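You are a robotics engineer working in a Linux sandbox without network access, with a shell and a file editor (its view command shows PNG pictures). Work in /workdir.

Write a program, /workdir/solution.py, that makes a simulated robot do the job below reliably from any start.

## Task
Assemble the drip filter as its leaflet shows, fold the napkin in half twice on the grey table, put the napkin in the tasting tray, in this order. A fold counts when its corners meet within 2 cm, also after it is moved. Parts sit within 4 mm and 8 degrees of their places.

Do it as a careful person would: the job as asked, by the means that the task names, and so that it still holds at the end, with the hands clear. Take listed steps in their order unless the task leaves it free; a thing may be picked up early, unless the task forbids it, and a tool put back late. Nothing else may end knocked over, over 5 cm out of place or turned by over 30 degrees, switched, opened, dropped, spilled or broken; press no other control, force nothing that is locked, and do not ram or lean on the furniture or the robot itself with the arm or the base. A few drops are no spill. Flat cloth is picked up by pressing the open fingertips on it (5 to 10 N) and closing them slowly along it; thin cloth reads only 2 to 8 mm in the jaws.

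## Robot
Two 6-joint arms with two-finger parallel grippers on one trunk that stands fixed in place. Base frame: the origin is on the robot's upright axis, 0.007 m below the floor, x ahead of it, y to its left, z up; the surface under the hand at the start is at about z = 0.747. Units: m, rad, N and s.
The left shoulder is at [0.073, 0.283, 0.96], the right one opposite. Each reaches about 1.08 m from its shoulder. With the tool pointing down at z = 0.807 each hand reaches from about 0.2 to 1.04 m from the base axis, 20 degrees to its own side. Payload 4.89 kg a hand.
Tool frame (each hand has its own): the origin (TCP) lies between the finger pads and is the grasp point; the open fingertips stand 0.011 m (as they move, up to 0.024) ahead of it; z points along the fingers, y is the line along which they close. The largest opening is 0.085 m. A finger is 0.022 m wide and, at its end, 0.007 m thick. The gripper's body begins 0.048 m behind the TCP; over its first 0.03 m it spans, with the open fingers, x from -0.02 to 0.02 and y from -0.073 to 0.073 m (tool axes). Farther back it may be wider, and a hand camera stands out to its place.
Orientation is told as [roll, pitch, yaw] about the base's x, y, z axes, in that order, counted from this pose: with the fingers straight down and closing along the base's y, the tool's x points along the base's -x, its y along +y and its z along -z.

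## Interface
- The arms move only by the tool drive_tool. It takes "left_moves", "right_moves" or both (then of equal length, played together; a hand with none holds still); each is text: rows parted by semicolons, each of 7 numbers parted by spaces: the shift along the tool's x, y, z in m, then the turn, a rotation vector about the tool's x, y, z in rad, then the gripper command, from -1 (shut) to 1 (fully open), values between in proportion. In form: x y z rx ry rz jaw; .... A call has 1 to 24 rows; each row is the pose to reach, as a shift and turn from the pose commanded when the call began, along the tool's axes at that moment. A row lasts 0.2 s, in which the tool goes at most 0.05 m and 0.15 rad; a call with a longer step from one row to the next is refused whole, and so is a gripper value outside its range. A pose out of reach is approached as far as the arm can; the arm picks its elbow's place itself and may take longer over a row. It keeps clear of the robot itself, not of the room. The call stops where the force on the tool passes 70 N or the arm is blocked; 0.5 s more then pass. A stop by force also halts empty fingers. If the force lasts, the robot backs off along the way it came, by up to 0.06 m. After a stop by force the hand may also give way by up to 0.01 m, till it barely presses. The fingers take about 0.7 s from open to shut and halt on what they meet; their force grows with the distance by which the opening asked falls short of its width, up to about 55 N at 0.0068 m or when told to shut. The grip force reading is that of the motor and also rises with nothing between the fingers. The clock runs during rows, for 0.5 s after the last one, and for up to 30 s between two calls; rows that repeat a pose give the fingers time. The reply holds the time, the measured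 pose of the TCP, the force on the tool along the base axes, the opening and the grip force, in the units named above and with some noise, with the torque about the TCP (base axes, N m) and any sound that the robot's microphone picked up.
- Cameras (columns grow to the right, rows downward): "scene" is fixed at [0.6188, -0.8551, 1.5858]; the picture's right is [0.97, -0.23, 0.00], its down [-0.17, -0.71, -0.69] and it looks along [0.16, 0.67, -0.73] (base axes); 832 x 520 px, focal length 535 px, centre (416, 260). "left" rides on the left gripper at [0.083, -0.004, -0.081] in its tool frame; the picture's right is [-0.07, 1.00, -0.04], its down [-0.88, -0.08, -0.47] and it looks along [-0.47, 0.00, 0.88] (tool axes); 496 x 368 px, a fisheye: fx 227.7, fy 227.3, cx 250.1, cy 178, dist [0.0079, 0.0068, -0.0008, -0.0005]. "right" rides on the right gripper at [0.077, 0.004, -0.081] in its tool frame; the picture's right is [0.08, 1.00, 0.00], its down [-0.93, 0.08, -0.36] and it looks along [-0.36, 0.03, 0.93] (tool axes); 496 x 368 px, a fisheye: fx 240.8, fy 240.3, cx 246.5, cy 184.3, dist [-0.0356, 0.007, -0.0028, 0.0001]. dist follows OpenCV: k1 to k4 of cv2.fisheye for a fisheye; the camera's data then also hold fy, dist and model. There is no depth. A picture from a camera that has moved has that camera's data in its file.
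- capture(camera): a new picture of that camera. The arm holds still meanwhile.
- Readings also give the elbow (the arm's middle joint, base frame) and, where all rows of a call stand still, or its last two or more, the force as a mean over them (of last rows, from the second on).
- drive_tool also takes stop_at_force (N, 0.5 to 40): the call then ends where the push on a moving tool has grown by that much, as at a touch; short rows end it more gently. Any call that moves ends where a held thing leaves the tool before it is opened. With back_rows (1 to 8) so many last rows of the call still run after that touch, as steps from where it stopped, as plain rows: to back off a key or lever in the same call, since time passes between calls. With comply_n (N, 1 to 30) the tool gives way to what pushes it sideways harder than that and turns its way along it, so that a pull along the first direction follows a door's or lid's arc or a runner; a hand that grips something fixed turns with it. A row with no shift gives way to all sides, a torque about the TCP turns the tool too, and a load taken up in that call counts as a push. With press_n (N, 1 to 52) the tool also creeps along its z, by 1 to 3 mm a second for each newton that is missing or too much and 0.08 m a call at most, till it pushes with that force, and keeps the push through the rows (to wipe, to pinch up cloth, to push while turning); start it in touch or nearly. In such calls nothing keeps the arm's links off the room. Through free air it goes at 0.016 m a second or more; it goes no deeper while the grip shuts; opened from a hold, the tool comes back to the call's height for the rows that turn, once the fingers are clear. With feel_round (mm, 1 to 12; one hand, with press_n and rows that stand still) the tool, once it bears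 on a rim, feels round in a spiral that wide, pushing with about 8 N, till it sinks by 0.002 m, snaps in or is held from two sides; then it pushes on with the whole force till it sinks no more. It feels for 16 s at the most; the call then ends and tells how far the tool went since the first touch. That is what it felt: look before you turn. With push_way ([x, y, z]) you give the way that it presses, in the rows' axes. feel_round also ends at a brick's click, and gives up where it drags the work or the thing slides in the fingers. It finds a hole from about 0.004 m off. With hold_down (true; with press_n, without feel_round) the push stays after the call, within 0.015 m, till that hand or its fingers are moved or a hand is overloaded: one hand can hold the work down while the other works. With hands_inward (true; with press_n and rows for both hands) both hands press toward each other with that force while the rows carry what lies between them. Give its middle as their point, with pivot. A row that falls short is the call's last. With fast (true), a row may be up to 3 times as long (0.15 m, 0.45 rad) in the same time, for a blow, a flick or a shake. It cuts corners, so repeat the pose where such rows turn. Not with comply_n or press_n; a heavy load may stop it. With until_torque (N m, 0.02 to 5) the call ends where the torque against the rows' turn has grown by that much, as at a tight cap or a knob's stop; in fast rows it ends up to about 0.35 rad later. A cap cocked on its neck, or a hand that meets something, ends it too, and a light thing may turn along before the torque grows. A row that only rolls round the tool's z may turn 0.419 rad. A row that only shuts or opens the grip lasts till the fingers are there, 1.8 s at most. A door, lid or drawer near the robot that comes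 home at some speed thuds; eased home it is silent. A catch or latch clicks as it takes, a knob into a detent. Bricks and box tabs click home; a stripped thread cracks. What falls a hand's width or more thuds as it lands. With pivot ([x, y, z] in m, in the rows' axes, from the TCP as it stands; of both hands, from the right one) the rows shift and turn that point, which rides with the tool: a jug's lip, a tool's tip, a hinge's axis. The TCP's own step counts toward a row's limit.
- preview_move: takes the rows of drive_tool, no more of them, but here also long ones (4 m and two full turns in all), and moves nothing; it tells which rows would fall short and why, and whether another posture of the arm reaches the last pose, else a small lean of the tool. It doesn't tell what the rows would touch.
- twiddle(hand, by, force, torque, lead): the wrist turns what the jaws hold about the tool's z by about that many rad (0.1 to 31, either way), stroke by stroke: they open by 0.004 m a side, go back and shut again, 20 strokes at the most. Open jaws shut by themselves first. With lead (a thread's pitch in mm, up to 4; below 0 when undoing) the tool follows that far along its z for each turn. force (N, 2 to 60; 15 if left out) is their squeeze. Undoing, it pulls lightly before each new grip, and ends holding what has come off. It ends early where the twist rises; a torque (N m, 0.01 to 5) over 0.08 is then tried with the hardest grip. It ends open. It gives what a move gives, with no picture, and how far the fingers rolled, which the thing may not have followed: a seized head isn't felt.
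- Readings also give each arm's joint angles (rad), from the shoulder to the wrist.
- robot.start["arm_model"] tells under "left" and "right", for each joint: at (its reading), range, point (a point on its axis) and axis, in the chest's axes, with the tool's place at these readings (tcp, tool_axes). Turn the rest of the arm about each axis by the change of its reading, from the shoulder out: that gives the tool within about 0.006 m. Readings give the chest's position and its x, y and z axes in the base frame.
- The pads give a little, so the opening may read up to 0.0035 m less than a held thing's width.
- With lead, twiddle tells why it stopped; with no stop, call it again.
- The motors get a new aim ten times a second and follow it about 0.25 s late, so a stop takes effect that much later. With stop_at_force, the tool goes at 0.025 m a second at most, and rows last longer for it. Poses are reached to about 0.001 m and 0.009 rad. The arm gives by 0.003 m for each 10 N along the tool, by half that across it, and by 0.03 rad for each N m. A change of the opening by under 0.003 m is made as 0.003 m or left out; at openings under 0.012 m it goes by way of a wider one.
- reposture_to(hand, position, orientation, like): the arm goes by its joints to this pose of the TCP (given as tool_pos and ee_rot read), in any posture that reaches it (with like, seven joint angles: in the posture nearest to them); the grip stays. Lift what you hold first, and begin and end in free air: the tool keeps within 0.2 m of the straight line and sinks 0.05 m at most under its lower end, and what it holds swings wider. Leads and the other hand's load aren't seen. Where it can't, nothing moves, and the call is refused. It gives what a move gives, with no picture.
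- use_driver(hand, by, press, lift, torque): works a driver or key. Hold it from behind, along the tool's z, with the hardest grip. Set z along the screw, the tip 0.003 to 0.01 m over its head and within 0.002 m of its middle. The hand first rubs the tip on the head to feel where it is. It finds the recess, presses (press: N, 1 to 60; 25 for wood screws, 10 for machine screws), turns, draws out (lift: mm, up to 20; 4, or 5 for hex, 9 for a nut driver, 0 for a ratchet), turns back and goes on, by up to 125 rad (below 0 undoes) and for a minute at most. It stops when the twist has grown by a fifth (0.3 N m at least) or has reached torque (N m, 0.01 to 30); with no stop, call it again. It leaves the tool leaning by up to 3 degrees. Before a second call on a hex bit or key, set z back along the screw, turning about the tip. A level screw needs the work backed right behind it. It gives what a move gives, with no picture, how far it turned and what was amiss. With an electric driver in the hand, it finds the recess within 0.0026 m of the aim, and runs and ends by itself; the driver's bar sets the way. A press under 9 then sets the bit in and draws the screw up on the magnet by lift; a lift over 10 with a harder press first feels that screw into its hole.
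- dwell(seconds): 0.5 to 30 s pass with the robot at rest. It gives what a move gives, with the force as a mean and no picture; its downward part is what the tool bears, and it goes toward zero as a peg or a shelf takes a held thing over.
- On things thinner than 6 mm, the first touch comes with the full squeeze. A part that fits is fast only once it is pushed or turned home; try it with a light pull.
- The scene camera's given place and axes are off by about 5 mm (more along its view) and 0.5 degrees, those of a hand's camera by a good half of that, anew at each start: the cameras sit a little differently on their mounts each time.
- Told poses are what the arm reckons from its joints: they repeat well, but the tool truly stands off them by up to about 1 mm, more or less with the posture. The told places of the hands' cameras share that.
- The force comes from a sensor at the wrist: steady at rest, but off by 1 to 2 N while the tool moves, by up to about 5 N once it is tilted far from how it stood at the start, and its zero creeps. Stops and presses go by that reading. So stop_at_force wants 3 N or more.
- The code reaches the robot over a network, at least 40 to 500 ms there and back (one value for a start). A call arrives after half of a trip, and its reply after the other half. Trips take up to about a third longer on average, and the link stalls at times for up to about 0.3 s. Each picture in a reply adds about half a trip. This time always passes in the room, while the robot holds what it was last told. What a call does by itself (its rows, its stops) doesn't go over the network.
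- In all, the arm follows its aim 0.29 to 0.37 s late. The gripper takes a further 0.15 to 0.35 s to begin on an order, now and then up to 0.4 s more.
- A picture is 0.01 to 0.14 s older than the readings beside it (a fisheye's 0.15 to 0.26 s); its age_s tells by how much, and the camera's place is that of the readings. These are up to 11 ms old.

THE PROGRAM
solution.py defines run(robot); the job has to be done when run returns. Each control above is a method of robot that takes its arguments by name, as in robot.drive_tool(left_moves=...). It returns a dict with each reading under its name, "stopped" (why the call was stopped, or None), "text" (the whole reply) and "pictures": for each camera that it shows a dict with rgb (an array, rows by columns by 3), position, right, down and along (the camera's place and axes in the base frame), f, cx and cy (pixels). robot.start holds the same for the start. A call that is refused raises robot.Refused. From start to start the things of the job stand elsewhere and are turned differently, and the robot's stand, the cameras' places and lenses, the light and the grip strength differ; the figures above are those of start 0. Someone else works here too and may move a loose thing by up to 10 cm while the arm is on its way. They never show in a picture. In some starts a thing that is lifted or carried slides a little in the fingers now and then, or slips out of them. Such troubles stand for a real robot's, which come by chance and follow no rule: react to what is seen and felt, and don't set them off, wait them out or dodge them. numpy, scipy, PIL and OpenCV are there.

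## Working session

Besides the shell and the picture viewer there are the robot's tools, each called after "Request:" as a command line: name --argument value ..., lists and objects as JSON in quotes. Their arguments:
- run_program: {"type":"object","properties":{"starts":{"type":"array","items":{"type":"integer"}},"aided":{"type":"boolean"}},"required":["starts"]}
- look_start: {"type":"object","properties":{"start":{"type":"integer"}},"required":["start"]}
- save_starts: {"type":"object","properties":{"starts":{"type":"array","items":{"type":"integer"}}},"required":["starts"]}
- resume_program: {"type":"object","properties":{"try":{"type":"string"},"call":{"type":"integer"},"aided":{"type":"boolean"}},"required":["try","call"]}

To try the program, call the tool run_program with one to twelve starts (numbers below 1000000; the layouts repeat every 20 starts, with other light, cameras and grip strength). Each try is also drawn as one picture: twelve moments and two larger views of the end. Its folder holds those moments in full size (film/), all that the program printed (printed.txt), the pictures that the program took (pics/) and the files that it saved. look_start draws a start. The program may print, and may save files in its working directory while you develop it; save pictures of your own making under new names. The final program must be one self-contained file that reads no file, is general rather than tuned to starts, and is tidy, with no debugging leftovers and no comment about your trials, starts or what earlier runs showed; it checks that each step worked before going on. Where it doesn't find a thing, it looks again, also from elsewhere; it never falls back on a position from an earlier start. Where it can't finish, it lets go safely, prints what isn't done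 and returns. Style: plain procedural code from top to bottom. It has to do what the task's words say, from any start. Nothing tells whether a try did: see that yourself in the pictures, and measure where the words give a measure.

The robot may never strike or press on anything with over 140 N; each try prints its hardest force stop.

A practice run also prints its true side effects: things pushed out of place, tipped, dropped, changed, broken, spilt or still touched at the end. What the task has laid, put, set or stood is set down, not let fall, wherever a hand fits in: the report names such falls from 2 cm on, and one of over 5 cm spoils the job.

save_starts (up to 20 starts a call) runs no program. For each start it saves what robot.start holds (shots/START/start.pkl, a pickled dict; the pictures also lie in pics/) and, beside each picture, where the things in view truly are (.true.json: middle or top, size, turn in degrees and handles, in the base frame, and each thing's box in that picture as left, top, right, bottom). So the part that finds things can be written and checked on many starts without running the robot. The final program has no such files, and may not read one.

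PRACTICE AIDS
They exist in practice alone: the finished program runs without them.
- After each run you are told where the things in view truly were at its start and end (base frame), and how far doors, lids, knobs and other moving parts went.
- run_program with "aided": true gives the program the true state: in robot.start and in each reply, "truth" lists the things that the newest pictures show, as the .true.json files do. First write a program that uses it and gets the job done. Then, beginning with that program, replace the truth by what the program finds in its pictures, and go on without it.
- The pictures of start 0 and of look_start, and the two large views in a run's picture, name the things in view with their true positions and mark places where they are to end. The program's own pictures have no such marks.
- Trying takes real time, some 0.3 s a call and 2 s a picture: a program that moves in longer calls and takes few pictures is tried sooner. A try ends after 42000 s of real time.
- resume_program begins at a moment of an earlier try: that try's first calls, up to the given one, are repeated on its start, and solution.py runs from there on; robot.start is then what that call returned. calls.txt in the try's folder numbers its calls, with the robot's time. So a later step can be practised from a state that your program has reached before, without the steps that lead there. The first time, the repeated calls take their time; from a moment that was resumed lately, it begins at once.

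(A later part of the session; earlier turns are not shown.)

```bash
cd /workdir && cat src/00_head.py src/10_motion.py src/20_vision.py
```

```text
"""Build the drip filter, fold the napkin twice, lay it in the tray.

Once the grey table is found, all places are in its frame: the origin is its front left corner,
x goes into its depth, y to the left (so the top lies at negative y) and z up from the top.
"""
from itertools import permutations, product

import cv2
import numpy as np
from scipy.ndimage import gaussian_filter1d, maximum_filter1d
from scipy.optimize import least_squares
from scipy.spatial.transform import Rotation

HANDS = ("left", "right")
SIDE = dict(left=1, right=-1)
UP = np.array([0.0, 0.0, 1.0])
FINGERS_DOWN = np.diag([-1.0, 1.0, -1.0])
WIDE_OPEN = 0.085

world = {}  # the robot, its newest readings and what has been found out so far


def need(condition, complaint):
    """Give up the job with this complaint unless the condition holds."""
    if not condition:
        raise RuntimeError(complaint)


def length(v):
    return np.linalg.norm(v, axis=-1)


def unit(v):
    return np.asarray(v, float) / np.maximum(length(v), 1e-9)[..., None]


def at(xy, z):
    return np.array([xy[0], xy[1], z], float)


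def heading(angle):
    return np.stack([np.cos(angle), np.sin(angle)], -1)


def bearing(v):
    return np.arctan2(v[1], v[0])


def wrap(angle):
    return (angle + np.pi) % (2 * np.pi) - np.pi


def turned(axes, angle):
    return Rotation.from_euler("z", angle).as_matrix() @ axes


def first(items):
    return items[0]


# ---------------------------------------------------------------- the arms

def to_table(point):
    return (np.asarray(point, float) - world["origin"]) @ world["axes"]


def tool_pose(hand):
    reply = world["reply"]
    turn = Rotation.from_euler("xyz", reply[hand + "_ee_rot"]).as_matrix() @ FINGERS_DOWN
    return to_table(reply[hand + "_tool_pos"]), world["axes"].T @ turn


def finger_gap(hand):
    return world["reply"][hand + "_finger_gap"]


def attitude(yaw, lean=0.0):
    """Tool axes with level jaws; the fingers lean toward the yaw, the camera rides behind them."""
    return Rotation.from_euler("yz", [-lean, yaw]).as_matrix() @ FINGERS_DOWN


def tips_ahead(gap):
    """How far the fingertips stand ahead of the TCP at this opening."""
    return np.sqrt(0.057 ** 2 - (gap / 2 - 0.005) ** 2) - 0.0325


def fingertips(hand):
    place, axes = tool_pose(hand)
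    return place + axes[:, 2] * tips_ahead(finger_gap(hand))


def tips_at(point, axes, gap=0.0):
    """The TCP's place with the lowest edge of the fingertips at this point."""
    return point - axes[:, 2] * tips_ahead(gap) + UP * (0.011 * abs(axes[2, 0]) + (gap / 2 + 0.007) * abs(axes[2, 1]))


def shoulder(hand):
    return to_table(world["shoulders"][hand])


def arm_shape(hand, place, axes):
    """The arm's wrist, knuckle, forearm end and elbow, its spare reach and its last joint's angle."""
    side, root = SIDE[hand], shoulder(hand)
    wrist = place - 0.242 * axes[:, 2]
    swing = bearing(wrist - root) + side * np.arcsin(min(1.0, 0.134 / length((wrist - root)[:2])))
    across = at(heading(swing + np.pi / 2), 0)
    link = unit(np.cross(across, axes[:, 2])) * -1
    knuckle = wrist - 0.1 * link
    forearm = knuckle + side * 0.134 * across
    span = length(forearm - root)
    line = (forearm - root) / span
    along = min(0.425, (0.425 ** 2 - 0.392 ** 2 + span ** 2) / (2 * span))
    elbow = root + along * line + np.sqrt(0.425 ** 2 - along ** 2) * np.cross(line, across)
    spin = np.arctan2(np.cross(link, axes[:, 0]) @ axes[:, 2], -link @ axes[:, 0])
    return (wrist, knuckle, forearm, elbow), 0.817 - span, spin


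def reaches(hand, place, axes):
    _, spare, spin = arm_shape(hand, place, axes)
    return spare > 0.012 and abs(spin) < 2.95


def arm_balls(hand, place, axes, gap):
    """Rows of centre and radius of balls that cover the hand, its camera and the forearm."""
    local = [(0, 0, -0.09, 0.042), (0, 0, -0.14, 0.045), (0, 0, -0.19, 0.045),
             (0.088, 0, -0.095, 0.034), (-0.055, 0, -0.13, 0.035)]
    for side in (1, -1):
        local += [(0, side * (gap / 2 + 0.002), tips_ahead(gap) - 0.011, 0.011),
                  (0, side * (gap / 2 + 0.011), -0.02, 0.016), (0, side * (gap / 4 + 0.033), -0.055, 0.022)]
    local = np.array(local)
    (wrist, knuckle, forearm, elbow), _, _ = arm_shape(hand, place, axes)
    arm = [(*wrist, 0.06), (*knuckle, 0.055), (*(knuckle + forearm) / 2, 0.045), (*forearm, 0.055)]
    arm += [(*(forearm + t * (elbow - forearm)), 0.05) for t in (0.2, 0.4, 0.6, 0.8)]
    return np.vstack([np.c_[place + local[:, :3] @ axes.T, local[:, 3]], arm])


def room_beside(balls, xy, radius, top):
    """The least distance from these balls to an upright cylinder on the table."""
    return np.min(np.hypot(np.maximum(length(balls[:, :2] - xy) - radius, 0), np.maximum(balls[:, 2] - top, 0))
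                  - balls[:, 3])


def room_left(balls, ignore=()):
    """The least distance from these balls to the things on the table, the leaflet and the next table's things."""
    x, y, z, radii = balls.T
    foot, inward = world["leaflet"]
    gaps = [np.hypot(np.maximum(0.02 - y, 0), np.maximum(z - 0.07, 0)),
            np.hypot(np.maximum(0.22 - y, 0), np.maximum(z - 0.16, 0)) + np.maximum(0.15 - x, 0),
            np.max([0.35 * z - 0.94 * (balls[:, :2] - foot) @ inward, z - 0.3, -0.63 - y], 0),
            np.where(radii > 0.03, z, 1.0)]
    return min([np.min(gaps - radii)] + [room_beside(balls, *thing) for name, thing in world["things"].items()
                                         if name not in ignore])


def room_between(a, b):
    """The least distance between two sets of balls."""
    return np.min(length(a[:, None, :3] - b[:, :3]) - a[:, 3:] - b[:, 3])


def send_rows(rows, **options):
    """Drive the hands through rows of (place, axes, gap)."""
    moves = {}
    for hand, poses in rows.items():
        origin, frame = tool_pose(hand)
        moves[hand + "_moves"] = "; ".join(
            " ".join("%.5f" % v for v in (*((place - origin) @ frame),
                                          *Rotation.from_matrix(frame.T @ axes).as_rotvec(),
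                                          np.clip(2 * gap / WIDE_OPEN - 1, -1, 1)))
            for place, axes, gap in poses)
        world["jaws"][hand] = poses[-1][2]
    world["reply"] = world["robot"].drive_tool(**moves, **options)
    return world["reply"]["stopped"]


def within_a_row(hand, place, axes):
    return length(place - tool_pose(hand)[0]) < 0.049 and Rotation.from_matrix(axes.T @ tool_pose(hand)[1]).magnitude() < 0.149


def between(hand, start, end, share):
    """The pose this share of the way; the last joint turns the way round that its range allows."""
    place = start[0] + share * (end[0] - start[0])
    z = unit(start[1][:, 2] + share * (end[1][:, 2] - start[1][:, 2]))
    x = unit(start[1][:, 0] - z * (z @ start[1][:, 0]))
    axes = np.stack([x, np.cross(z, x), z], 1)
    spin = (1 - share) * arm_shape(hand, *start[:2])[2] + share * arm_shape(hand, *end[:2])[2]
    axes = axes @ Rotation.from_euler("z", arm_shape(hand, place, axes)[2] - spin).as_matrix()
    return place, axes, start[2] + share * (end[2] - start[2])


def travel(ways, step=0.045, **options):
    """Move the hands together through their lists of (place, axes, gap); None keeps a value."""
    now = {hand: (*tool_pose(hand), world["jaws"][hand]) for hand in ways}
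    rows = {hand: [] for hand in ways}
    for stage in zip(*ways.values()):
        goal = {hand: [old if new is None else new for old, new in zip(now[hand], pose)]
                for hand, pose in zip(ways, stage)}
        count = 1
        for hand in ways:
            turn = np.hypot(length(goal[hand][1][:, 2] - now[hand][1][:, 2]) * 1.2,
                            arm_shape(hand, *goal[hand][:2])[2] - arm_shape(hand, *now[hand][:2])[2])
            shift = length(goal[hand][0] - now[hand][0])
            count = max(count, int(np.ceil(max(shift / step, (turn + 2.5 * shift) / 0.135))))
        for hand in ways:
            rows[hand] += [between(hand, now[hand], goal[hand], (i + 1) / count) for i in range(count)]
        now = goal
    total = len(rows[hand])
    for chunk in np.array_split(np.arange(total), -(-total // 22)):
        if not all(within_a_row(hand, *rows[hand][chunk[0]][:2]) for hand in ways):
            return "it fell behind"
        stopped = send_rows({hand: [rows[hand][i] for i in chunk] for hand in ways}, **options)
        if stopped:
            return stopped
    return None


def move(hand, place=None, axes=None, gap=None, **options):
    return travel({hand: [(place, axes, gap)]}, **options)


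def feel_down(hand, place):
    """Sink till something is touched at or up to 5 mm under this place. Tells how far above it that was."""
    for _ in range(3):
        before = tool_pose(hand)[0][2]
        move(hand, place - 0.005 * UP, stop_at_force=3.5, step=0.003)
        height = tool_pose(hand)[0][2]
        if height < place[2] + 0.0015 or height > before - 0.0006:
            break
    return height - place[2]


def work_fingers(hand, gap):
    """Open or close to this gap while the fingertips stay where they are."""
    place, axes = tool_pose(hand)
    now = finger_gap(hand)
    gaps = np.linspace(now, gap, max(2, int(abs(gap - now) / 0.004) + 1))[1:]
    send_rows({hand: [(place + axes[:, 2] * (tips_ahead(now) - tips_ahead(g)), axes, g) for g in gaps]})


def pull_into_reach(hand, place, axes):
    """The place, drawn toward the shoulder as far as the arm needs."""
    place = np.array(place, float)
    while arm_shape(hand, place, axes)[1] < 0.015:
        place[:2] += 0.005 * unit((shoulder(hand) - place)[:2])
    return place


def glide(hand, place, axes, gap=None, load=np.zeros((0, 4))):
    """Go to a pose over everything in between, and tell whether the hand got there.

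    A load (balls in the tool frame) is carried slowly and low.
    """
    start, end = (*tool_pose(hand), world["jaws"][hand]), (place, axes, world["jaws"][hand] if gap is None else gap)
    count = 2 + int(length((place - start[0])[:2]) / 0.02 + length(axes[:, 0] - start[1][:, 0]) / 0.2)
    poses = [between(hand, start, end, share) for share in np.linspace(0, 1, count)]
    lowest = max(min(start[0][2], place[2]), 0 if len(load) or count < 4 else 0.125)
    heights = []
    for xy, frame, jaws in poses:
        options = []
        for height in np.arange(lowest, max(lowest + 0.01, 0.3), 0.012):
            point = pull_into_reach(hand, at(xy, height), frame)
            room = room_left(np.vstack([arm_balls(hand, point, frame, jaws), np.c_[point + load[:, :3] @ frame.T, load[:, 3]]]))
            options.append((room - 0.1 * height, height))
            if room > (0.006 if len(load) else 0.015):
                break
        heights.append(max(options)[1])
    heights = maximum_filter1d([start[0][2], *heights, place[2]], 3)[1:-1]
    heights = np.minimum(np.maximum.accumulate(heights), np.maximum.accumulate(heights[::-1])[::-1])
    way = [(pull_into_reach(hand, at(xy, height), frame), frame, jaws) for (xy, frame, jaws), height in zip(poses, heights)]
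    bends = [pose for pose, bend in zip(way, np.r_[1, np.diff(heights, 2), 1]) if bend]
    travel({hand: bends + [end]}, step=0.028 if len(load) else 0.045)
    return length(tool_pose(hand)[0] - place) < 0.02


def fly(hand, place, axes, gap=None):
    need(glide(hand, place, axes, gap), "the %s arm was held up: %s" % (hand, world["reply"]["stopped"]))


def parked(hand):
    """The hand's pose beside the table's front, out of the other one's way."""
    return to_table(world["shoulders"][hand] * (1, 1.15, 1) + (0.4, 0, 0.1)), world["axes"].T @ attitude(0), WIDE_OPEN


def park(hand):
    if length(tool_pose(hand)[0] - parked(hand)[0]) > 0.02:
        fly(hand, *parked(hand))


def other(hand):
    return HANDS[hand == "left"]


# ---------------------------------------------------------------- pictures

def look(hand):
    """A picture from this hand's camera, with the hand's pose, all in the base frame."""
    picture = dict(world["robot"].capture(camera=hand)["pictures"][hand])
    place, axes = tool_pose(hand)
    picture.update(hand=hand, tcp=world["origin"] + world["axes"] @ place, tool=world["axes"] @ axes,
                   gap=finger_gap(hand), log=np.log(picture["rgb"].astype(np.float32) + 8))
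    return picture


def camera_pose(picture):
    """The camera's place and axes, with the error of its mount taken out."""
    mount = world["mounts"][picture["hand"]]
    axes = world["axes"].T @ np.stack([picture["right"], picture["down"], picture["along"]], 1)
    return to_table(picture["position"]) + axes @ mount[:3], axes @ Rotation.from_rotvec(mount[3:]).as_matrix()


def project(picture, points):
    place, axes = camera_pose(picture)
    local = (points - place) @ axes
    off_axis = np.maximum(length(local[..., :2]), 1e-9)
    angle = np.arctan2(off_axis, local[..., 2])
    bent = angle * np.polyval([*picture["dist"][::-1], 1.0], angle ** 2)
    return local[..., :2] * (bent / off_axis)[..., None] * (picture["f"], picture["fy"]) + (picture["cx"], picture["cy"])


def in_view(picture, points):
    """Which points lie inside the picture and aren't hidden by the camera's own gripper."""
    rows, columns = picture["rgb"].shape[:2]
    off = project(picture, points) - (columns / 2, rows / 2)
    seen = (abs(off[..., 0]) < columns / 2 - 3) & (abs(off[..., 1]) < rows / 2 - 3) & (length(off) < 0.49 * columns)
    tcp, tool = to_table(picture["tcp"]), world["axes"].T @ picture["tool"]
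    eye, local = (camera_pose(picture)[0] - tcp) @ tool, (points - tcp) @ tool
    for face in (0.014, 0.0, -0.014):
        share = (eye[0] - face) / np.maximum(eye[0] - local[..., 0], 1e-6)
        y, z = (eye[k] + share * (local[..., k] - eye[k]) for k in (1, 2))
        behind = tips_ahead(picture["gap"]) + 0.003 - z
        outward = abs(y) - picture["gap"] / 2
        seen &= ~((share < 1) & (behind > 0) & (outward < np.minimum(0.012 + 0.6 * behind, 0.05))
                  & ((outward > -0.004) | (behind > 0.05)))
    return seen


def sample(image, pixels):
    flat = pixels.reshape(-1, pixels.shape[-2], 2).astype(np.float32)
    values = cv2.remap(image, flat[..., 0], flat[..., 1], cv2.INTER_LINEAR, borderMode=cv2.BORDER_REPLICATE)
    return values.reshape(pixels.shape[:-1] + image.shape[2:])


def level_grid(low, high, step, z=0.0):
    """Points of a level rectangle; rows run along x, columns along y."""
    x, y = np.meshgrid(np.arange(low[0], high[0], step), np.arange(low[1], high[1], step), indexing="ij")
    return np.stack([x, y, np.full_like(x, z)], -1)


def plan_view(picture, grid):
    """The logarithm of the colour at the points of a level grid, and which of them are seen."""
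    rows, columns = grid.shape[:2]
    step = grid[1, 0, 0] - grid[0, 0, 0]
    sparse = level_grid(grid[0, 0] - 2.5 * step, grid[-1, -1] + 8 * step, 4 * step, grid[0, 0, 2])
    layers = np.dstack([project(picture, sparse), in_view(picture, sparse)]).astype(np.float32)
    layers = cv2.resize(layers, None, fx=4, fy=4)[4:4 + rows, 4:4 + columns]
    return sample(picture["log"], layers[..., :2]), layers[..., 2] > 0.8


def blur(image, sigma):
    return cv2.GaussianBlur(image.astype(np.float32), (0, 0), sigma)


def best_line(evidence, grid, angles, low, high):
    """Direction of the normal and distance from the origin of the line that gathers the most evidence."""
    xy, weights = grid[evidence != 0][:, :2], evidence[evidence != 0]
    bins = int((high - low) / 0.001)
    votes = np.array([np.histogram(xy @ heading(a), bins, (low, high), weights=weights)[0] for a in angles])
    votes = cv2.GaussianBlur(votes, (0, 1), 2.5)
    i, j = np.unravel_index(votes.argmax(), votes.shape)
    return angles[i], low + (j + 0.5) * (high - low) / bins, votes[i, j] * (grid[1, 0, 0] - grid[0, 0, 0]) ** 2 / 0.001


# ---------------------------------------------------------------- the grey table and the leaflet

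def fit_table(pictures):
    """Put the frame on the corner between the front edge and the dark seam to the next table."""
    world["origin"], world["axes"] = at((0, 0), world["origin"][2]), np.eye(3)
    grid = level_grid((0.35, -0.55), (1.1, 0.75), 0.002)
    views = [plan_view(picture, grid) for picture in pictures]
    rise = sum(seen * np.clip(np.gradient(blur(view[..., 2], 1.0), axis=0), -0.12, 0.12) / 0.12 for view, seen in views)
    yaw, front, edge = best_line(rise * (grid[..., 1] < 0.1), grid, np.arange(-0.5, 0.5, 0.003), 0.35, 0.85)
    depth = grid[..., :2] @ heading(yaw) - front
    dark = sum(seen * np.clip(cv2.morphologyEx(blur(view[..., 1], 0.7), cv2.MORPH_BLACKHAT, np.ones((1, 11))) - 0.08, 0, 0.25)
               for view, seen in views) / 0.25
    _, side, seam = best_line(dark * (depth > 0.01) * (depth < 0.38), grid,
                              yaw + np.pi / 2 + np.arange(-0.002, 0.0021, 0.002), -0.1, 0.65)
    world["axes"] = Rotation.from_euler("z", yaw).as_matrix()
    world["origin"] = world["origin"] + world["axes"] @ (front, side - 0.003, 0)
    return min(edge, seam) > 0.0004


def find_leaflet(pictures):
    """The leaflet's foot: the first long step up in brightness behind the working area."""
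    grid = level_grid((0.3, -0.6), (0.6, -0.02), 0.002)
    rise = np.zeros(grid.shape[:2])
    for picture in pictures:
        view, seen = plan_view(picture, grid)
        red = cv2.morphologyEx(blur(view[..., 0], 0.7), cv2.MORPH_CLOSE, np.ones((7, 1)))
        rise += seen * np.clip(np.gradient(red, axis=0), -0.05, 0.05)
    angle, distance, _ = best_line(rise, grid - (0, -0.3, 0), np.arange(-0.3, 0.3, 0.005), 0.33, 0.57)
    world["leaflet"] = (heading(angle) * distance + (0, -0.3), heading(angle))


# ---------------------------------------------------------------- the napkin and the tray by their colours

TRAY_RIM, TRAY_FLOOR = 0.028, 0.005


def tint_view(picture, grid):
    """A plan view in which the grey table's colour is zero, and what of it is seen."""
    view, seen = plan_view(picture, level_grid((0.01, -0.94), (0.5, -0.01), 0.006))
    warmth = view[seen] @ (1, 0, -1)
    grey = np.median(view[seen][warmth < np.percentile(warmth, 25) + 0.06], 0)
    view, seen = plan_view(picture, grid)
    return view - grey, seen


def largest_patch(mask):
    """The largest connected patch of a mask, with its holes filled."""
    outlines = cv2.findContours(np.uint8(mask), cv2.RETR_EXTERNAL, cv2.CHAIN_APPROX_NONE)[0]
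    patch = np.zeros(mask.shape, np.uint8)
    if outlines:
        cv2.drawContours(patch, [max(outlines, key=cv2.contourArea)], 0, 1, -1)
    return patch > 0


def morph(mask, operation, size):
    return cv2.morphologyEx(np.uint8(mask), operation, cv2.getStructuringElement(cv2.MORPH_ELLIPSE, (size, size))) > 0


def note_patch(name, points, top):
    """Enter a flat thing among the obstacles as a set of small cylinders."""
    cells = np.unique(np.round(points[:, :2] / 0.02), axis=0) * 0.02
    world["things"][name] = (cells[:, None], 0.008, top)


def find_heap(pictures):
    """Note where the crumpled napkin lies."""
    grid = level_grid((0.0, -0.75), (0.5, -0.2), 0.002, 0.01)
    views = [tint_view(picture, grid) for picture in pictures]
    votes = sum(seen * np.sign(view @ (1, -1, 0) - 0.38) for view, seen in views)
    heap = largest_patch(morph(morph(votes > 0, cv2.MORPH_CLOSE, 9), cv2.MORPH_OPEN, 9))
    need(heap.sum() > 1500, "the napkin isn't to be seen")
    note_patch("napkin", grid[heap], 0.04)


def tray_margin(points):
    """How far inside the tray's outline these points lie."""
    middle, yaw, size = world["tray"]
    return size / 2 - abs((points - middle) @ heading(yaw + np.array([0, np.pi / 2])).T).max(-1)


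def find_tray(picture):
    """Note the middle, yaw and size of the tray's rim, in a picture from above it. Tells whether it was found."""
    grid = level_grid((-0.02, -0.95), (0.5, -0.55), 0.001, TRAY_RIM)
    view, seen = tint_view(picture, grid)
    view = blur(view, 1.0)
    eye = camera_pose(picture)[0]
    beyond = eye + (grid - eye) * eye[2] / (eye[2] - TRAY_RIM)
    cloth = morph(morph(view @ (1, -1, 0) > world["wood"] + 0.2, cv2.MORPH_OPEN, 15), cv2.MORPH_DILATE, 15) & (tray_margin(grid[..., :2]) < 0)
    wood = seen & (view @ (1, 0, -1) > 0.16) & ~cloth & (beyond[..., 0] > 0.004) & (beyond[..., 1] > -0.943)
    points = grid[largest_patch(morph(wood, cv2.MORPH_OPEN, 21))]
    if len(points) < 20000:
        return False
    middle, size, angle = cv2.minAreaRect(np.float32(points[:, :2]))
    if max(size) > 1.15 * min(size):
        return False
    world["tray"] = (np.array(middle), wrap(4 * np.radians(angle)) / 4, min(size))
    note_patch("tray", points[tray_margin(points[:, :2]) < 0.01], TRAY_RIM)
    return True


def wood_redness(picture):
    """How red the empty tray is, to tell the napkin from it later."""
    middle = world["tray"][0]
    return np.median(tint_view(picture, level_grid(middle - 0.08, middle + 0.08, 0.002))[0] @ (1, -1, 0))


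# ---------------------------------------------------------------- finding the filter's parts

# In the leaflet's order, at the kit's nominal size: outer radius, height, height of the foot in the
# finished stack, and the circular edges (radius, height) by which each part is known.
PARTS = {
    "coaster": dict(radius=0.043, height=0.013, foot=0.0, edges=[(0.043, 0.0122), (0.0337, 0.0112)]),
    "glass": dict(radius=0.032, height=0.078, foot=0.006,
                  edges=[(0.032, 0.078), (0.0285, 0.078), (0.032, 0.001), (0.032, 0.0135)]),
    "plate": dict(radius=0.040, height=0.017, foot=0.0775, edges=[(0.040, 0.0163), (0.037, 0.0163), (0.0295, 0.0105)]),
    "cup": dict(radius=0.0275, height=0.050, foot=0.0852, edges=[(0.0277, 0.050), (0.0243, 0.050)]),
    "press": dict(radius=0.023, height=0.040, foot=0.087, edges=[(0.0232, 0.003), (0.0062, 0.039)]),
    "lid": dict(radius=0.029, height=0.028, foot=0.129, edges=[(0.0275, 0.0103), (0.029, 0.008), (0.0086, 0.026)]),
}
ROUND = np.c_[heading(np.linspace(0, 2 * np.pi, 72, endpoint=False)), np.zeros(72)]


def edge_field(picture, grid):
    """Edge directions as doubled angles, with a strength that levels off just above the picture's grain."""
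    view, seen = plan_view(picture, grid)
    dx, dy = np.gradient(blur(view, 0.8), axis=(0, 1))
    power = (dx ** 2 + dy ** 2).sum(-1)
    weight = seen / (power + (3 * np.median(power[seen]) if seen.any() else 0) + 1e-6)
    return np.float32((dx ** 2 - dy ** 2).sum(-1) * weight), np.float32((2 * dx * dy).sum(-1) * weight), np.float32(seen)


def part_score(picture, name, grid, scale):
    """Maps of how well the part's edges show (0 to 1) if it stood at each grid point, and how much of it is in view."""
    step = grid[1, 0, 0] - grid[0, 0, 0]
    matches, shares = [], []
    for radius, height in np.array(PARTS[name]["edges"]) * scale:
        cosine, sine, seen = edge_field(picture, grid + UP * height)
        span = int(radius / step) + 3
        x, y = np.mgrid[-span:span + 1, -span:span + 1]
        ring = np.exp(-(np.hypot(x, y) - radius / step) ** 2 / 0.5)
        ring, twice = ring / ring.sum(), 2 * np.arctan2(y, x)
        shares.append(cv2.filter2D(seen, -1, ring))
        match = cv2.filter2D(cosine, -1, ring * np.cos(twice)) + cv2.filter2D(sine, -1, ring * np.sin(twice))
        matches.append(np.maximum(match, 0) / np.maximum(shares[-1], 0.45))
    return np.exp(np.mean(np.log(np.array(matches) + 0.1), 0)) - 0.1, np.mean(shares, 0)


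def tint_share(pictures, grid, mix, least, most):
    """In what share of the views a mix of the colour channels lies this far above the table's."""
    total, weight = 0.0, 0.2
    for picture in pictures:
        view, seen = plan_view(picture, grid + 0.012 * UP)
        if seen.any():
            tint = blur(view @ mix, 2.5)
            tint -= np.median(tint[seen])
            total, weight = total + (seen & (tint > least) & (tint < most)), weight + seen
    return blur(total / weight, 0.015 / (grid[1, 0, 0] - grid[0, 0, 0]))


def joint_score(pictures, name, grid, scale):
    """The part's score over several views, which may disagree by a few millimetres."""
    total, weight = 0.0, 0.3
    for picture in pictures:
        score, share = part_score(picture, name, grid, scale)
        total, weight = total + cv2.dilate(score, np.ones((3, 3))) * share ** 2, weight + share ** 2
    score = blur(total / weight, 0.8)
    if name == "glass":
        return score * tint_share(pictures, grid, (-1.3, 2, -0.7), 0.035, 0.3)
    red = tint_share(pictures, grid, (1, -1, 0), 0.12, np.inf)
    return score * ((red > 0.4) == (name == "coaster"))


def edge_strength(pictures, name, feet, scale=None, axes=np.eye(3)):
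    """For each trial place of the part's foot, the contrast across its edges."""
    edges = np.array(PARTS[name]["edges"]) * (scale or world["scale"])
    outline = (edges[:, 0, None, None] * ROUND + edges[:, 1, None, None] * UP) @ axes.T
    total = np.zeros(len(feet))
    for picture in pictures:
        pixels = project(picture, feet[:, None, None] + outline)
        normal = unit(np.roll(pixels, 1, 2) - np.roll(pixels, -1, 2))[..., ::-1] * (0.6, -0.6)
        contrast = length(sample(picture["log"], pixels + normal) - sample(picture["log"], pixels - normal))
        total += (np.sqrt(contrast) * in_view(picture, feet.mean(0) + outline) * edges[:, :1]).sum((1, 2))
    return total


def refine(pictures, name, foot, span=0.003):
    """The best place of the part's foot near this one, at the same height."""
    for step in (span / 5, span / 20):
        feet = foot + level_grid((-5, -5), (5.5, 5.5), 1).reshape(-1, 3) * step
        foot = feet[edge_strength(pictures, name, feet).argmax()]
    return foot


def spot(picture, name, near, within):
    """Where the part stands, if within this distance of a place, and how well it shows there."""
    reach = within + 1.3 * PARTS[name]["radius"]
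    grid = level_grid(near[:2] - reach, near[:2] + reach, 0.0008, near[2])
    score = part_score(picture, name, grid, world["scale"])[0] * (length(grid - near) <= within)
    return refine([picture], name, grid.reshape(-1, 3)[score.argmax()], 0.002), score.max()


def search_area():
    """A grid over the table's left part, and where on it a part can stand."""
    grid = level_grid((-0.03, -0.62), (0.54, 0.05), 0.0012)
    foot, inward = world["leaflet"]
    return grid, (grid[..., 0] > 0.005) & (grid[..., 1] < 0) & ((grid[..., :2] - foot) @ inward < -0.015)


def kit_scale(pictures):
    """The size of this kit, from the coaster: the round, red-brown thing."""
    grid, free = search_area()
    score = sum(joint_score(pictures, "coaster", grid[::2, ::2], scale) for scale in (0.95, 1.05))
    near = grid[::2, ::2].reshape(-1, 3)[(score * free[::2, ::2]).argmax()]
    grid = level_grid(near[:2] - 0.06, near[:2] + 0.06, 0.001)
    return max(np.arange(0.86, 1.16, 0.01),
               key=lambda scale: sum(part_score(picture, "coaster", grid, scale)[0].max() for picture in pictures))


def find_parts(pictures, names):
    """Give each of these parts its own place on the table, the clearest first; also tell how well each shows."""
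    grid, free = search_area()
    if "coaster" not in names:
        free &= length(grid - world["feet"]["coaster"]) > 0.055
    maps = {name: joint_score(pictures, name, grid, world["scale"]) * free for name in names}
    feet, scores = {}, {}
    while maps:
        name = max(maps, key=lambda n: maps[n].max())
        score = maps.pop(name)
        feet[name], scores[name] = grid.reshape(-1, 3)[score.argmax()], score.max()
        for other in maps:
            maps[other] *= length(grid - feet[name]) > 0.9 * (PARTS[name]["radius"] + PARTS[other]["radius"])
    return feet, scores


def stack_shift(pictures):
    """How far the stack has been moved as a whole."""
    near = world["feet"]["coaster"]
    grid = level_grid(near - 0.16, near + 0.16, 0.0012)
    score = sum(part_score(picture, name, grid + UP * world["feet"][name][2], world["scale"])[0]
                for picture in pictures for name in world["stacked"])
    return grid.reshape(-1, 3)[blur(score, 1.0).argmax()] - near


def calibrate(pictures, feet):
    """Fit the cameras' mounts and the kit's scale so that all views agree on where the parts stand."""
    names = list(feet)
    for span in (0.007, 0.002):
        sights = []
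        for picture in pictures:
            for i, name in enumerate(names):
                rim = UP * PARTS[name]["edges"][0][1] * world["scale"]
                ray = feet[name] + rim - camera_pose(picture)[0]
                if unit(ray)[2] < -0.55 and in_view(picture, feet[name] + rim + PARTS[name]["radius"] * ROUND).mean() > 0.8:
                    sights.append((picture, i, rim, project(picture, refine([picture], name, feet[name], span) + rim)))

        def misfit(values):
            world["mounts"] = dict(zip(HANDS, values[:12].reshape(2, 6)))
            errors = [project(picture, at(values[12 + 2 * i:], 0) + rim) - pixel for picture, i, rim, pixel in sights]
            return np.concatenate(errors + [values[:12] / np.tile([0.008] * 3 + [0.016] * 3, 2)])

        guess = np.concatenate([world["mounts"][hand] for hand in HANDS] + [feet[name][:2] for name in names])
        values = least_squares(misfit, guess, loss="soft_l1", f_scale=0.4, x_scale=0.001).x
        misfit(values)
        feet = {name: at(values[12 + 2 * i:], 0) for i, name in enumerate(names)}
        world["scale"] = max(world["scale"] + np.arange(-0.03, 0.03, 0.003),
                             key=lambda s: sum(edge_strength(pictures, n, feet[n][None], s)[0] for n in names))
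    return feet
```

```bash
cd /workdir && cat src/30_assembly.py src/40_napkin.py
```

```text
# ---------------------------------------------------------------- looking over the table

def view_from(hand, xy, height, yaw, lean=0.0):
    """A picture from as near to this pose as the hand gets."""
    axes = attitude(yaw, lean)
    place = pull_into_reach(hand, at(xy, height), axes)
    while place[2] < 0.3 and room_left(arm_balls(hand, place, axes, WIDE_OPEN)) < 0.015:
        place = pull_into_reach(hand, place + (-0.005, 0, 0.015), axes)
    spin = arm_shape(hand, place, axes)[2]
    park(other(hand))
    fly(hand, place, axes @ Rotation.from_euler("z", spin - np.clip(spin, -2.9, 2.9)).as_matrix(), WIDE_OPEN)
    return look(hand)


def feel_front():
    """Set the frame exactly on the table's front edge by touching it with both hands."""
    touches = []
    for hand, y in zip(HANDS, (-0.2, -0.5)):
        fly(hand, tips_at(np.array([-0.024, y, -0.012]), attitude(0)), attitude(0), 0.0)
        need(move(hand, tool_pose(hand)[0] + (0.028, 0, 0), stop_at_force=3.5, step=0.003), "the table's edge wasn't felt")
        touches.append(at(fingertips(hand) + (0.011, 0, 0), 0))
        travel({hand: [(touches[-1] + (-0.025, 0, z), None, None) for z in (0.012, 0.12)]})
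    print("front", touches)
    line = touches[0] - touches[1]
    world["origin"] = world["origin"] + world["axes"] @ (touches[0] - line * touches[0][1] / line[1])
    world["axes"] = turned(world["axes"], bearing(line) - np.pi / 2)


def find_table():
    """Find the table's edges by sight and its height by touch."""
    for ahead in (0.68, 0.75, 0.6):
        travel({hand: [(to_table((ahead, y, 1.1)), world["axes"].T @ attitude(0, -0.15), WIDE_OPEN)]
                for hand, y in zip(HANDS, (0.22, -0.38))})
        pictures = [look(hand) for hand in HANDS]
        if fit_table(pictures):
            break
    else:
        need(False, "the grey table isn't to be seen")
    grid = level_grid((0.0, -0.7), (0.25, -0.42), 0.002)
    view, seen = tint_view(pictures[1], grid)
    bare = seen & (abs(blur(view, 1.5) @ (1, 0, -1)) < 0.12) & (abs(blur(view, 1.5) - blur(view, 8))[..., 0] < 0.08)
    room = cv2.distanceTransform(np.pad(np.uint8(bare), 1), cv2.DIST_L2, 3)[1:-1, 1:-1]
    xy = grid.reshape(-1, 3)[room.argmax()]
    move("right", at(xy, 0.055), attitude(0), 0.0)
    need(feel_down("right", at(xy, -0.005)) > 0, "the table top wasn't felt")
    world["origin"] = world["origin"] + UP * (tool_pose("right")[0][2] - tips_ahead(0) + 0.0005)
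    move("right", at(xy, 0.12))
    fit_table(pictures)
    feel_front()
    return pictures


def survey_views():
    return [view_from(*view) for view in (
        ("right", (0.27, -0.5), 0.17, 0.0), ("right", (0.31, -0.3), 0.17, 1.5), ("right", (0.27, -0.26), 0.17, 2.9, -0.3),
        ("left", (0.19, -0.34), 0.17, 0.0), ("left", (0.19, -0.12), 0.17, 0.0), ("left", (0.31, -0.18), 0.17, -1.5),
        ("left", (0.2, -0.2), 0.17, -2.7))]


def look_for_tray():
    """Find the tray from above. Tells the picture that shows it."""
    for view in (((0.22, -0.8), 0.27, 0.0), ((0.2, -0.74), 0.3, 1.5), ((0.2, -0.8), 0.3, -1.5)):
        if find_tray(picture := view_from("right", *view)):
            return picture
    need(False, "the tray isn't to be seen")


def note_part(name, foot):
    world["feet"][name] = foot
    world["things"][name] = (foot[:2], PARTS[name]["radius"] * world["scale"], foot[2] + PARTS[name]["height"] * world["scale"])


def survey():
    """Find the table and everything on it."""
    overview = find_table()
    world["wood"] = wood_redness(look_for_tray())
    pictures = survey_views()
    find_leaflet(overview + pictures)
    find_heap(overview + pictures)
    world["scale"] = kit_scale(pictures)
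    feet, _ = find_parts(pictures, list(PARTS))
    for name, foot in calibrate(pictures, feet).items():
        note_part(name, foot)


def sight(picture, name):
    """Look for the part near where it is thought to stand, and note its place. Tells whether it is there."""
    foot, score = spot(picture, name, world["feet"][name], 0.015)
    print(name, "seen %.1f %.2f" % (1000 * length(foot - world["feet"][name]), score))
    if score < (0.2 if name == "glass" else 0.35):
        return False
    note_part(name, foot)
    return True


def follow_stack(shift):
    """Note that the stack has been moved by about so much, and take its new axis from a close look."""
    for name in world["stacked"]:
        note_part(name, world["feet"][name] + shift)
    bearer = [name for name in world["stacked"] if name != "press"][-1]
    xy, _, top = world["things"][bearer]
    sight(view_from(BUILDER, xy, top + 0.04, 0.0), bearer)
    world["site"] = world["feet"][bearer][:2]


def search_again():
    """Look over the table again for the stack and for every part that is still loose."""
    if len(world["stacked"]) == 1:
        world["stacked"] = []
    names = [name for name in PARTS if name not in world["stacked"]]
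    for _ in range(2):
        pictures = survey_views()
        if world["stacked"] and length(shift := stack_shift(pictures)) > 0.003:
            follow_stack(shift)
        feet, scores = find_parts(pictures, names)
        missing = [name for name in names if scores[name] < (0.06 if name == "glass" else 0.22)]
        if not missing:
            break
    need(not missing, "not to be seen standing on the table: " + ", ".join(missing))
    for name in names:
        note_part(name, refine(pictures, name, feet[name]))


# ---------------------------------------------------------------- handling the filter's parts

BUILDER = "left"

# How each part is held, at the kit's nominal size: the width between the pads, how far the grip
# lies beside the part's axis (where a rim is pinched), the heights of the gripped face's top and
# of the fingertips, and the play that the fingers have on each side when they come and go.
GRIPS = {
    "coaster": [dict(width=0.012, aside=0.037, top=0.012, tips=0.006, play=0.006)],
    "glass": [dict(width=0.064, aside=0.0, top=0.078, tips=0.046, play=0.008)],
    "plate": [dict(width=0.080, aside=0.0, top=0.0165, tips=0.003, play=0.008),
              dict(width=0.0045, aside=0.0377, top=0.0165, tips=0.012, play=0.005)],
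    "cup": [dict(width=0.055, aside=0.0, top=0.050, tips=0.020, play=0.008)],
    "press": [dict(width=0.0135, aside=0.0, top=0.040, tips=0.030, play=0.006)],
    "lid": [dict(width=0.018, aside=0.0, top=0.028, tips=0.014, play=0.008)],
}


def grip_offset(grip, axes):
    """From the part's foot to the TCP of a hand that holds it with these axes."""
    sine, cosine, depth = abs(axes[2, 0]) + 1e-6, -axes[2, 2], grip["top"] - grip["tips"]
    if grip["aside"]:
        forward = 0.011 * cosine - (min(depth / sine, 0.022) * cosine - depth * sine / cosine) / 2
    else:
        forward = (depth - 0.011 * sine) / 2 * sine / cosine + 0.004 * sine
    return (at(forward * unit(axes[:2, 2]), grip["tips"] + 0.011 * sine)
            + axes @ (0, grip["aside"], -tips_ahead(grip["width"])))


def best_yaw(hand, name, foot, grip):
    """The merit of the roomiest way for this hand to hold the part there with this grip, and the tool's axes."""
    outward, best = bearing(foot - shoulder(hand)), (-np.inf, None)
    for turn in np.arange(-3, 3.1, 0.2):
        axes = attitude(outward + turn, grip["lean"])
        place = foot + grip_offset(grip, axes)
        if reaches(hand, place, axes) and reaches(hand, place + 0.025 * UP, axes):
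            room = room_left(arm_balls(hand, place, axes, grip["free"]), [name] + world["stacked"] * bool(foot[2]))
            merit = 40 * min(room, 0.012) + 100 * min(room, 0.002) - 2 * abs(grip["lean"]) - 0.02 * abs(turn)
            best = max(best, (merit, axes), key=first)
    return best


def best_grip(hand, name, least_lean, most_lean):
    """The merit of the most upright and roomy grip by which this hand can take the part, and that grip."""
    fitting = [grip for grip in GRIPS[name] if grip["width"] * world["scale"] < WIDE_OPEN - 0.003]
    sized = {key: value * world["scale"] for key, value in fitting[world["missed"].count(name) % len(fitting)].items()}
    sized.update(hand=hand, free=min(sized["width"] + 2 * sized["play"], WIDE_OPEN))
    best = (-np.inf, None)
    for lean in sorted(np.arange(least_lean, most_lean + 0.01, 0.08), key=abs):
        for aside in {sized["aside"], -sized["aside"]} if best[0] < 0.6 - 2 * abs(lean) else ():
            grip = dict(sized, lean=lean, aside=aside)
            merit, grip["axes"] = best_yaw(hand, name, world["feet"][name], grip)
            best = max(best, (merit, grip), key=first)
    return best


def holds(grip):
    return finger_gap(grip["hand"]) > max(grip["width"] - 0.0038, 0.0008)


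def clear_above(name, grip):
    """How far the hand rises from its grip till the fingertips are well above the part."""
    return UP * (PARTS[name]["height"] * world["scale"] - grip["tips"] + 0.025)


def let_go(name, grip):
    """Open the fingers, in the cup only by a little, and rise clear of the part."""
    hand = grip["hand"]
    place, axes = tool_pose(hand)
    move(hand, place + UP * (0.004 if name == "press" and place[2] > 0.1 else 0.001))
    work_fingers(hand, grip["width"] + 0.003 if name == "press" else grip["free"])
    risen = place + clear_above(name, grip)
    travel({hand: [(risen - 0.015 * UP, None, None), (pull_into_reach(hand, risen, axes), None, None)]}, step=0.015)
    move(hand, gap=max(grip["free"], 0.06))


def take(name, grip):
    """Grip the part that the hand hovers over. Tells the way from its foot to the TCP, or None if that failed."""
    hand, foot = grip["hand"], world["feet"][name]
    place = foot + grip_offset(grip, grip["axes"])
    move(hand, gap=grip["free"])
    move(hand, at(place, tool_pose(hand)[0][2] - 0.004), grip["axes"])
    if grip["aside"]:
        high = feel_down(hand, place)
        move(hand, tool_pose(hand)[0] + 0.0008 * UP)
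    else:
        high = feel_down(hand, place + 0.005 * UP) + 0.005
    if high < 0.003:
        work_fingers(hand, grip["width"])
        move(hand, gap=max(grip["width"] - 0.0065, 0))
        if holds(grip):
            place, axes = tool_pose(hand)
            if grip["aside"]:
                return place - spot(look(hand), name, foot, 0.008)[0]
            return place - foot - axes[:, 1] * ((place - foot) @ axes[:, 1])
    world["missed"].append(name)
    let_go(name, grip)
    return None


def seat(name, grip, offset, target, axes):
    """Lower the held part onto the target; where it stops on a rim, try places round about."""
    hand, tries = grip["hand"], []
    shifts = [radius * heading(bearing(axes[:, 0]) + turn * np.pi / 3) for radius in (0.0014, 0.0028) for turn in (0, 3, 1, 4, 2, 5)]
    for shift in [(0, 0)] + shifts + [None]:
        back_to_best = shift is None or (len(tries) > 1 and np.ptp([high for high, _ in tries]) > 0.002)
        place = min(tries, key=first)[1] if back_to_best else target + offset + at(shift, 0)
        if tries:
            move(hand, tool_pose(hand)[0] + 0.008 * UP)
        move(hand, at(place, tool_pose(hand)[0][2]), axes)
        if not holds(grip):
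            return
        tries.append((feel_down(hand, place), place))
        print("%s %.1f" % ("HIGH" if target[2] else "put", 1000 * tries[-1][0]))
        if back_to_best or tries[-1][0] < 0.0018 or not target[2] or not holds(grip):
            return


def bring(name, grip, target):
    """Take the part and stand it on the target. Tells whether its place is known afterward."""
    hand, axes = grip["hand"], grip["axes"]
    park(other(hand))
    hover = world["feet"][name] + grip_offset(dict(grip, aside=0), axes) + clear_above(name, grip)
    fly(hand, pull_into_reach(hand, hover, axes), axes, max(grip["free"], 0.06))
    if not sight(look(hand), name):
        return False
    offset = take(name, grip)
    if offset is None:
        return False
    del world["things"][name]
    load = np.c_[(PARTS[name]["radius"] * world["scale"] * ROUND[::9] - offset) @ axes, np.full(8, 0.004)]
    axes = best_yaw(hand, name, target, grip)[1]
    offset = axes @ grip["axes"].T @ offset
    move(hand, tool_pose(hand)[0] + (0.055 if name == "press" and world["feet"][name][2] else 0.012) * UP, step=0.008)
    if holds(grip):
        glide(hand, target + offset + UP * (0.07 if name == "press" and target[2] else 0.02), axes, load=load)
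    stack_stands = True
    if holds(grip) and target[2]:
        picture = look(hand)
        stack_stands = any(spot(picture, below, world["feet"][below], 0.004)[1] > 0.2 for below in world["stacked"])
    if holds(grip) and not stack_stands:
        target = world["feet"][name]
        axes, offset = grip["axes"], grip["axes"] @ axes.T @ offset
        glide(hand, target + offset + 0.02 * UP, axes, load=load)
    if holds(grip):
        seat(name, grip, offset, target, axes)
    foot = tool_pose(hand)[0] - tool_pose(hand)[1] @ axes.T @ offset
    note_part(name, at(foot, target[2] * (length((foot - target)[:2]) < 0.03)))
    let_go(name, grip)
    if name == "press" and world["feet"][name][2]:
        axes = attitude(bearing(foot - shoulder(hand)) - 2.4)
        fly(hand, at(foot, PARTS["lid"]["foot"] + 0.06) - 0.07 * axes[:, 0], axes)
    return stack_stands and sight(look(hand), name)


def free_spot(name, hands):
    """A clear place on the table that these hands reach upright, near to where the part stands."""
    best = (-np.inf, None)
    for foot in level_grid((0.06, -0.56), (0.34, -0.06), 0.02).reshape(-1, 3):
        if all(reaches(hand, at(foot, 0.13), attitude(0)) for hand in hands):
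            room = min(room_left(np.array([[*foot, 0.0]]), [name]), length(foot[:2] - world["site"]) - 0.06)
            best = max(best, (min(room, 0.075) - 0.03 * length(foot - world["feet"][name]), foot), key=first)
    need(best[0] > PARTS[name]["radius"], "there is no room to put the %s down" % name)
    return best[1]


def choose_site():
    """A place for the stack at the table's left side, which leaves the arms room for the napkin."""
    options = []
    for foot in level_grid((0.12, -0.075), (0.3, -0.06), 0.01).reshape(-1, 3):
        disc = np.c_[foot + 0.046 * ROUND[::6], np.zeros(12)]
        if reaches(BUILDER, foot + (0.005, 0, 0.21), attitude(0)) and room_left(disc, PARTS) > 0.02:
            crowd = sum(length(foot - world["feet"][name]) < limit for name in list(PARTS)[1:] for limit in (0.1, 0.12))
            options.append((foot[0] - 0.05 * crowd, foot[:2]))
    need(options, "there is no free place for the filter")
    return max(options, key=first)[1]


def put_aside(name):
    """Stand the part where the building hand can take it upright. Tells whether its place is known afterward."""
    merit, grip = max((best_grip(hand, name, -0.8, 0.8) for hand in HANDS),
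                      key=lambda option: option[0] + 0.15 * bool(option[1] and option[1]["hand"] == BUILDER))
    need(merit > -3, "the %s is out of reach" % name)
    return bring(name, grip, free_spot(name, {grip["hand"], BUILDER}))


def stacking_grip(name):
    """A roomy grip for the building hand, as upright as the stack's distance allows, or None."""
    above = at(world["site"], 0.2)
    outward = bearing(above - shoulder(BUILDER))
    lean = next((lean for lean in np.arange(0, 0.6, 0.08) if reaches(BUILDER, above, attitude(outward, lean))), 0.6)
    leeway = 0 if name == "press" or lean else 0.16
    merit, grip = best_grip(BUILDER, name, lean - leeway, lean + leeway)
    return grip if merit + 2 * lean > -0.5 else None


def stack(name):
    """Put the part onto the stack; if it is far off or badly seated, or another is in its way, that is first put aside."""
    for _ in range(10):
        target = at(world["site"], PARTS[name]["foot"] * world["scale"])
        if length(world["feet"][name] - target) < (0.008 if name == "coaster" else 0.003):
            world["stacked"].append(name)
            world["site"] = world["site"] + (world["feet"][name] - target)[:2] * {"glass": 0.5, "press": 0}.get(name, 1)
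            return
        in_the_way = [n for n in list(PARTS)[1:] if name == "coaster" and length(world["feet"][n] - target) < 0.06 + PARTS[n]["radius"]]
        grip = None if in_the_way or world["feet"][name][2] else stacking_grip(name)
        if not (bring(name, grip, target) if grip else put_aside((in_the_way + [name])[0])):
            search_again()
            if name != "coaster" and not world["stacked"]:
                return
    need(False, "the %s won't go into its place" % name)


def assemble():
    """Stack the parts in the leaflet's order, each centred on the one that bears it."""
    world["site"] = choose_site()
    for _ in range(20):
        stack(list(PARTS)[len(world["stacked"])])
        if len(world["stacked"]) == len(PARTS):
            return
    need(False, "the glass won't go into its place")


# ---------------------------------------------------------------- seeing the napkin

def napkin_view(picture, low=(-0.02, -0.94), high=(0.5, -0.05), step=0.0015):
    """The napkin on a level grid: where it lies, how bright its stripes are there, and what is in view."""
    grid = level_grid(low, high, step, 0.007)
    view, seen = tint_view(picture, grid)
    seen &= grid[..., 0] > 0
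    red = blur(view @ (1, -1, 0), 0.8)
    on_wood = tray_margin(grid[..., :2]) > -0.02
    core = seen & (red > np.where(on_wood, world["wood"] + 0.2, 0.36))
    core = largest_patch(morph(morph(core, cv2.MORPH_CLOSE, int(0.018 / step) | 1), cv2.MORPH_OPEN, 5))
    level = np.median(red[core]) if core.any() else 1.0
    body = seen & (red > np.where(on_wood, 0.73, 0.5) * level) & morph(core, cv2.MORPH_DILATE, int(0.012 / step) | 1)
    cloth = largest_patch(morph(body, cv2.MORPH_CLOSE, int(0.024 / step) | 1))
    green = np.where(cloth, view[..., 1], np.median(view[..., 1][core]) if core.any() else 0)
    stripes = cv2.morphologyEx(blur(green, 0.8), cv2.MORPH_TOPHAT, np.ones((int(0.02 / step),) * 2))
    seen[[0, -1]] = seen[:, [0, -1]] = False
    return dict(grid=grid, step=step, cloth=cloth, area=cloth.sum() * step ** 2, seen=seen,
                stripes=stripes * np.clip(1 - red / level, 0, 1))


def read_off(sheet, layer, points):
    """A layer of a napkin view at these points of the table."""
    return sample(np.float32(sheet[layer]), ((points - sheet["grid"][0, 0, :2]) / sheet["step"])[..., ::-1])


def outline(sheet):
    """The napkin's outline as points 1 mm apart."""
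    rim = max(cv2.findContours(np.uint8(sheet["cloth"]), cv2.RETR_EXTERNAL, cv2.CHAIN_APPROX_NONE)[0], key=len)[:, 0]
    points = gaussian_filter1d(sheet["grid"][rim[:, 1], rim[:, 0], :2], 1.0, 0, mode="wrap")
    run = np.r_[0, np.cumsum(length(np.diff(points, axis=0)))]
    return np.stack([np.interp(np.arange(0, run[-1], 0.001), run, points[:, k]) for k in (0, 1)], 1)


def find_corners(sheet):
    """The outline's corners in turn: tip, the two sides' directions, and how much each looks like one of the napkin's own.

    Those are square, and a stripe runs beside one of their sides, a sixth of the napkin's length away.
    """
    points, corners = outline(sheet), []
    sharpness = (unit(np.roll(points, 25, 0) - points) * unit(np.roll(points, -25, 0) - points)).sum(1)
    for i in np.flatnonzero((sharpness > -0.75) & (sharpness == maximum_filter1d(sharpness, 41, mode="wrap"))):
        sides = [points[(i + way * np.arange(6, 42)) % len(points)] for way in (-1, 1)]
        ways = np.array([unit(side[18:].mean(0) - side[:18].mean(0)) for side in sides])
        if np.linalg.det(ways) > -0.2 or read_off(sheet, "seen", points[i] + 0.008 * ROUND[::6, :2]).min() < 1:
            continue
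        tip = sides[0].mean(0) + ways[0] * np.linalg.solve(ways.T, sides[1].mean(0) - sides[0].mean(0))[0]
        tip = tip if length(tip - points[i]) < 0.008 else points[i]
        marks = []
        for across, along in (ways, ways[::-1]):
            patch = tip + np.arange(0.01, 0.09, 0.001)[:, None, None] * across + np.arange(0.006, 0.045, 0.003)[:, None] * along
            stripes = np.minimum(read_off(sheet, "stripes", patch) / 0.25, 1)
            marks.append(stripes[34:52].max(0).mean() - stripes[:27].max(0).mean() - 0.5 * stripes[60:].max(0).mean())
        square = np.exp(-(ways[0] @ ways[1] / 0.4) ** 2)
        corners.append(dict(tip=tip, ways=ways, run=0.001 * i, own=square * (0.3 + 0.7 * max(*marks, 0)), stripe=np.argmax(marks)))
    return corners


def square_corner(sheet, outward):
    """Where the outline sticks out farthest this way, the right angle that best fits it there, and how well that does."""
    points = outline(sheet)
    clear = read_off(sheet, "seen", points[:, None] + 0.004 * ROUND[::9, :2]).min(1)
    points = points[clear == clear.max()]
    tip = points[np.argmax(points @ heading(outward))]
    points = points[length(points - tip) < 0.09]

    def misfit(values):
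        return ((points - values[:2]) @ heading(values[2] + np.pi * np.array([0.75, -0.75])).T).min(1)

    fit = least_squares(misfit, (*tip, outward), loss="soft_l1", f_scale=0.001, x_scale=(1, 1, 20))
    return dict(tip=tip + 0.0015 * heading(outward), vertex=fit.x[:2],
                ways=heading(fit.x[2] + np.pi * np.array([0.75, -0.75])), own=np.mean(abs(fit.fun) < 0.005))


def side_length(sheet, edge):
    """The square napkin's side: three times the spacing of its stripes, which run along or across this edge."""
    matches, near = 0, abs((sheet["grid"][..., :2] - edge[0]) @ heading(bearing(edge[1] - edge[0]) + np.pi / 2)) < 0.19
    for way in heading(bearing(edge[1] - edge[0]) + np.array([0, np.pi / 2])):
        profile = np.histogram(sheet["grid"][..., :2] @ way, 2000, (-1, 1), weights=sheet["stripes"] * near)[0]
        profile = gaussian_filter1d(profile, 3) - gaussian_filter1d(profile, 20)
        matches += np.array([profile[lag:] @ profile[:-lag] for lag in range(85, 130)])
    print("side %.3f" % (0.003 * (85 + matches.argmax())))
    return 0.003 * (85 + matches.argmax())


def near_edge(left_sheet, right_sheet, end="tip"):
    """The ends of the napkin's near edge, each from its own view, its length, and whether it is straight and square.

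    An open napkin's edge ends at its corners' tips; where layers lie on each other, the fitted vertex is steadier.
    """
    if min(left_sheet["area"], right_sheet["area"]) < 0.004:
        return None, 0.0, False
    left, right = square_corner(left_sheet, 0.75 * np.pi), square_corner(right_sheet, -0.75 * np.pi)
    line = right[end] - left[end]
    straight = min(left["ways"][0] @ unit(line), -right["ways"][1] @ unit(line))
    bulge = max(np.max((outline(sheet) - left[end]) @ heading(bearing(line) - np.pi / 2)) for sheet in (left_sheet, right_sheet))
    print("edge %.3f straight %.3f own %.2f %.2f" % (length(line), straight, left["own"], right["own"]), left[end], right[end], "bulge %.3f" % bulge, "blunt %.3f" % max(length(c["tip"] - c["vertex"]) for c in (left, right)))
    return np.array([left[end], right[end]]), length(line), straight > 0.975 and bulge < 0.025 and min(left["own"], right["own"]) > 0.7


def rectangle(sheet, width, depth):
    """The napkin's corners if it is a rectangle of about this size; the first two end its near or left short side."""
    angle = np.radians(cv2.minAreaRect(np.float32(outline(sheet)))[2])
    for turn in sorted(wrap(angle + np.pi / 2 * np.arange(4)), key=lambda turn: abs(turn + 0.5))[:2]:
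        corners = np.array([square_corner(sheet, turn + way * np.pi)["vertex"] for way in (0.75, -0.75, -0.25, 0.25)])
        sides = length(corners - np.roll(corners, -1, 0))
        print("sides", sides, "of %.3f %.3f area %.2f" % (width, depth, sheet["area"] / (width * depth)))
        if abs(sides - (width, depth, width, depth)).max() < 0.025 and 0.92 < sheet["area"] / (width * depth) < 1.2:
            return corners
    return None
```

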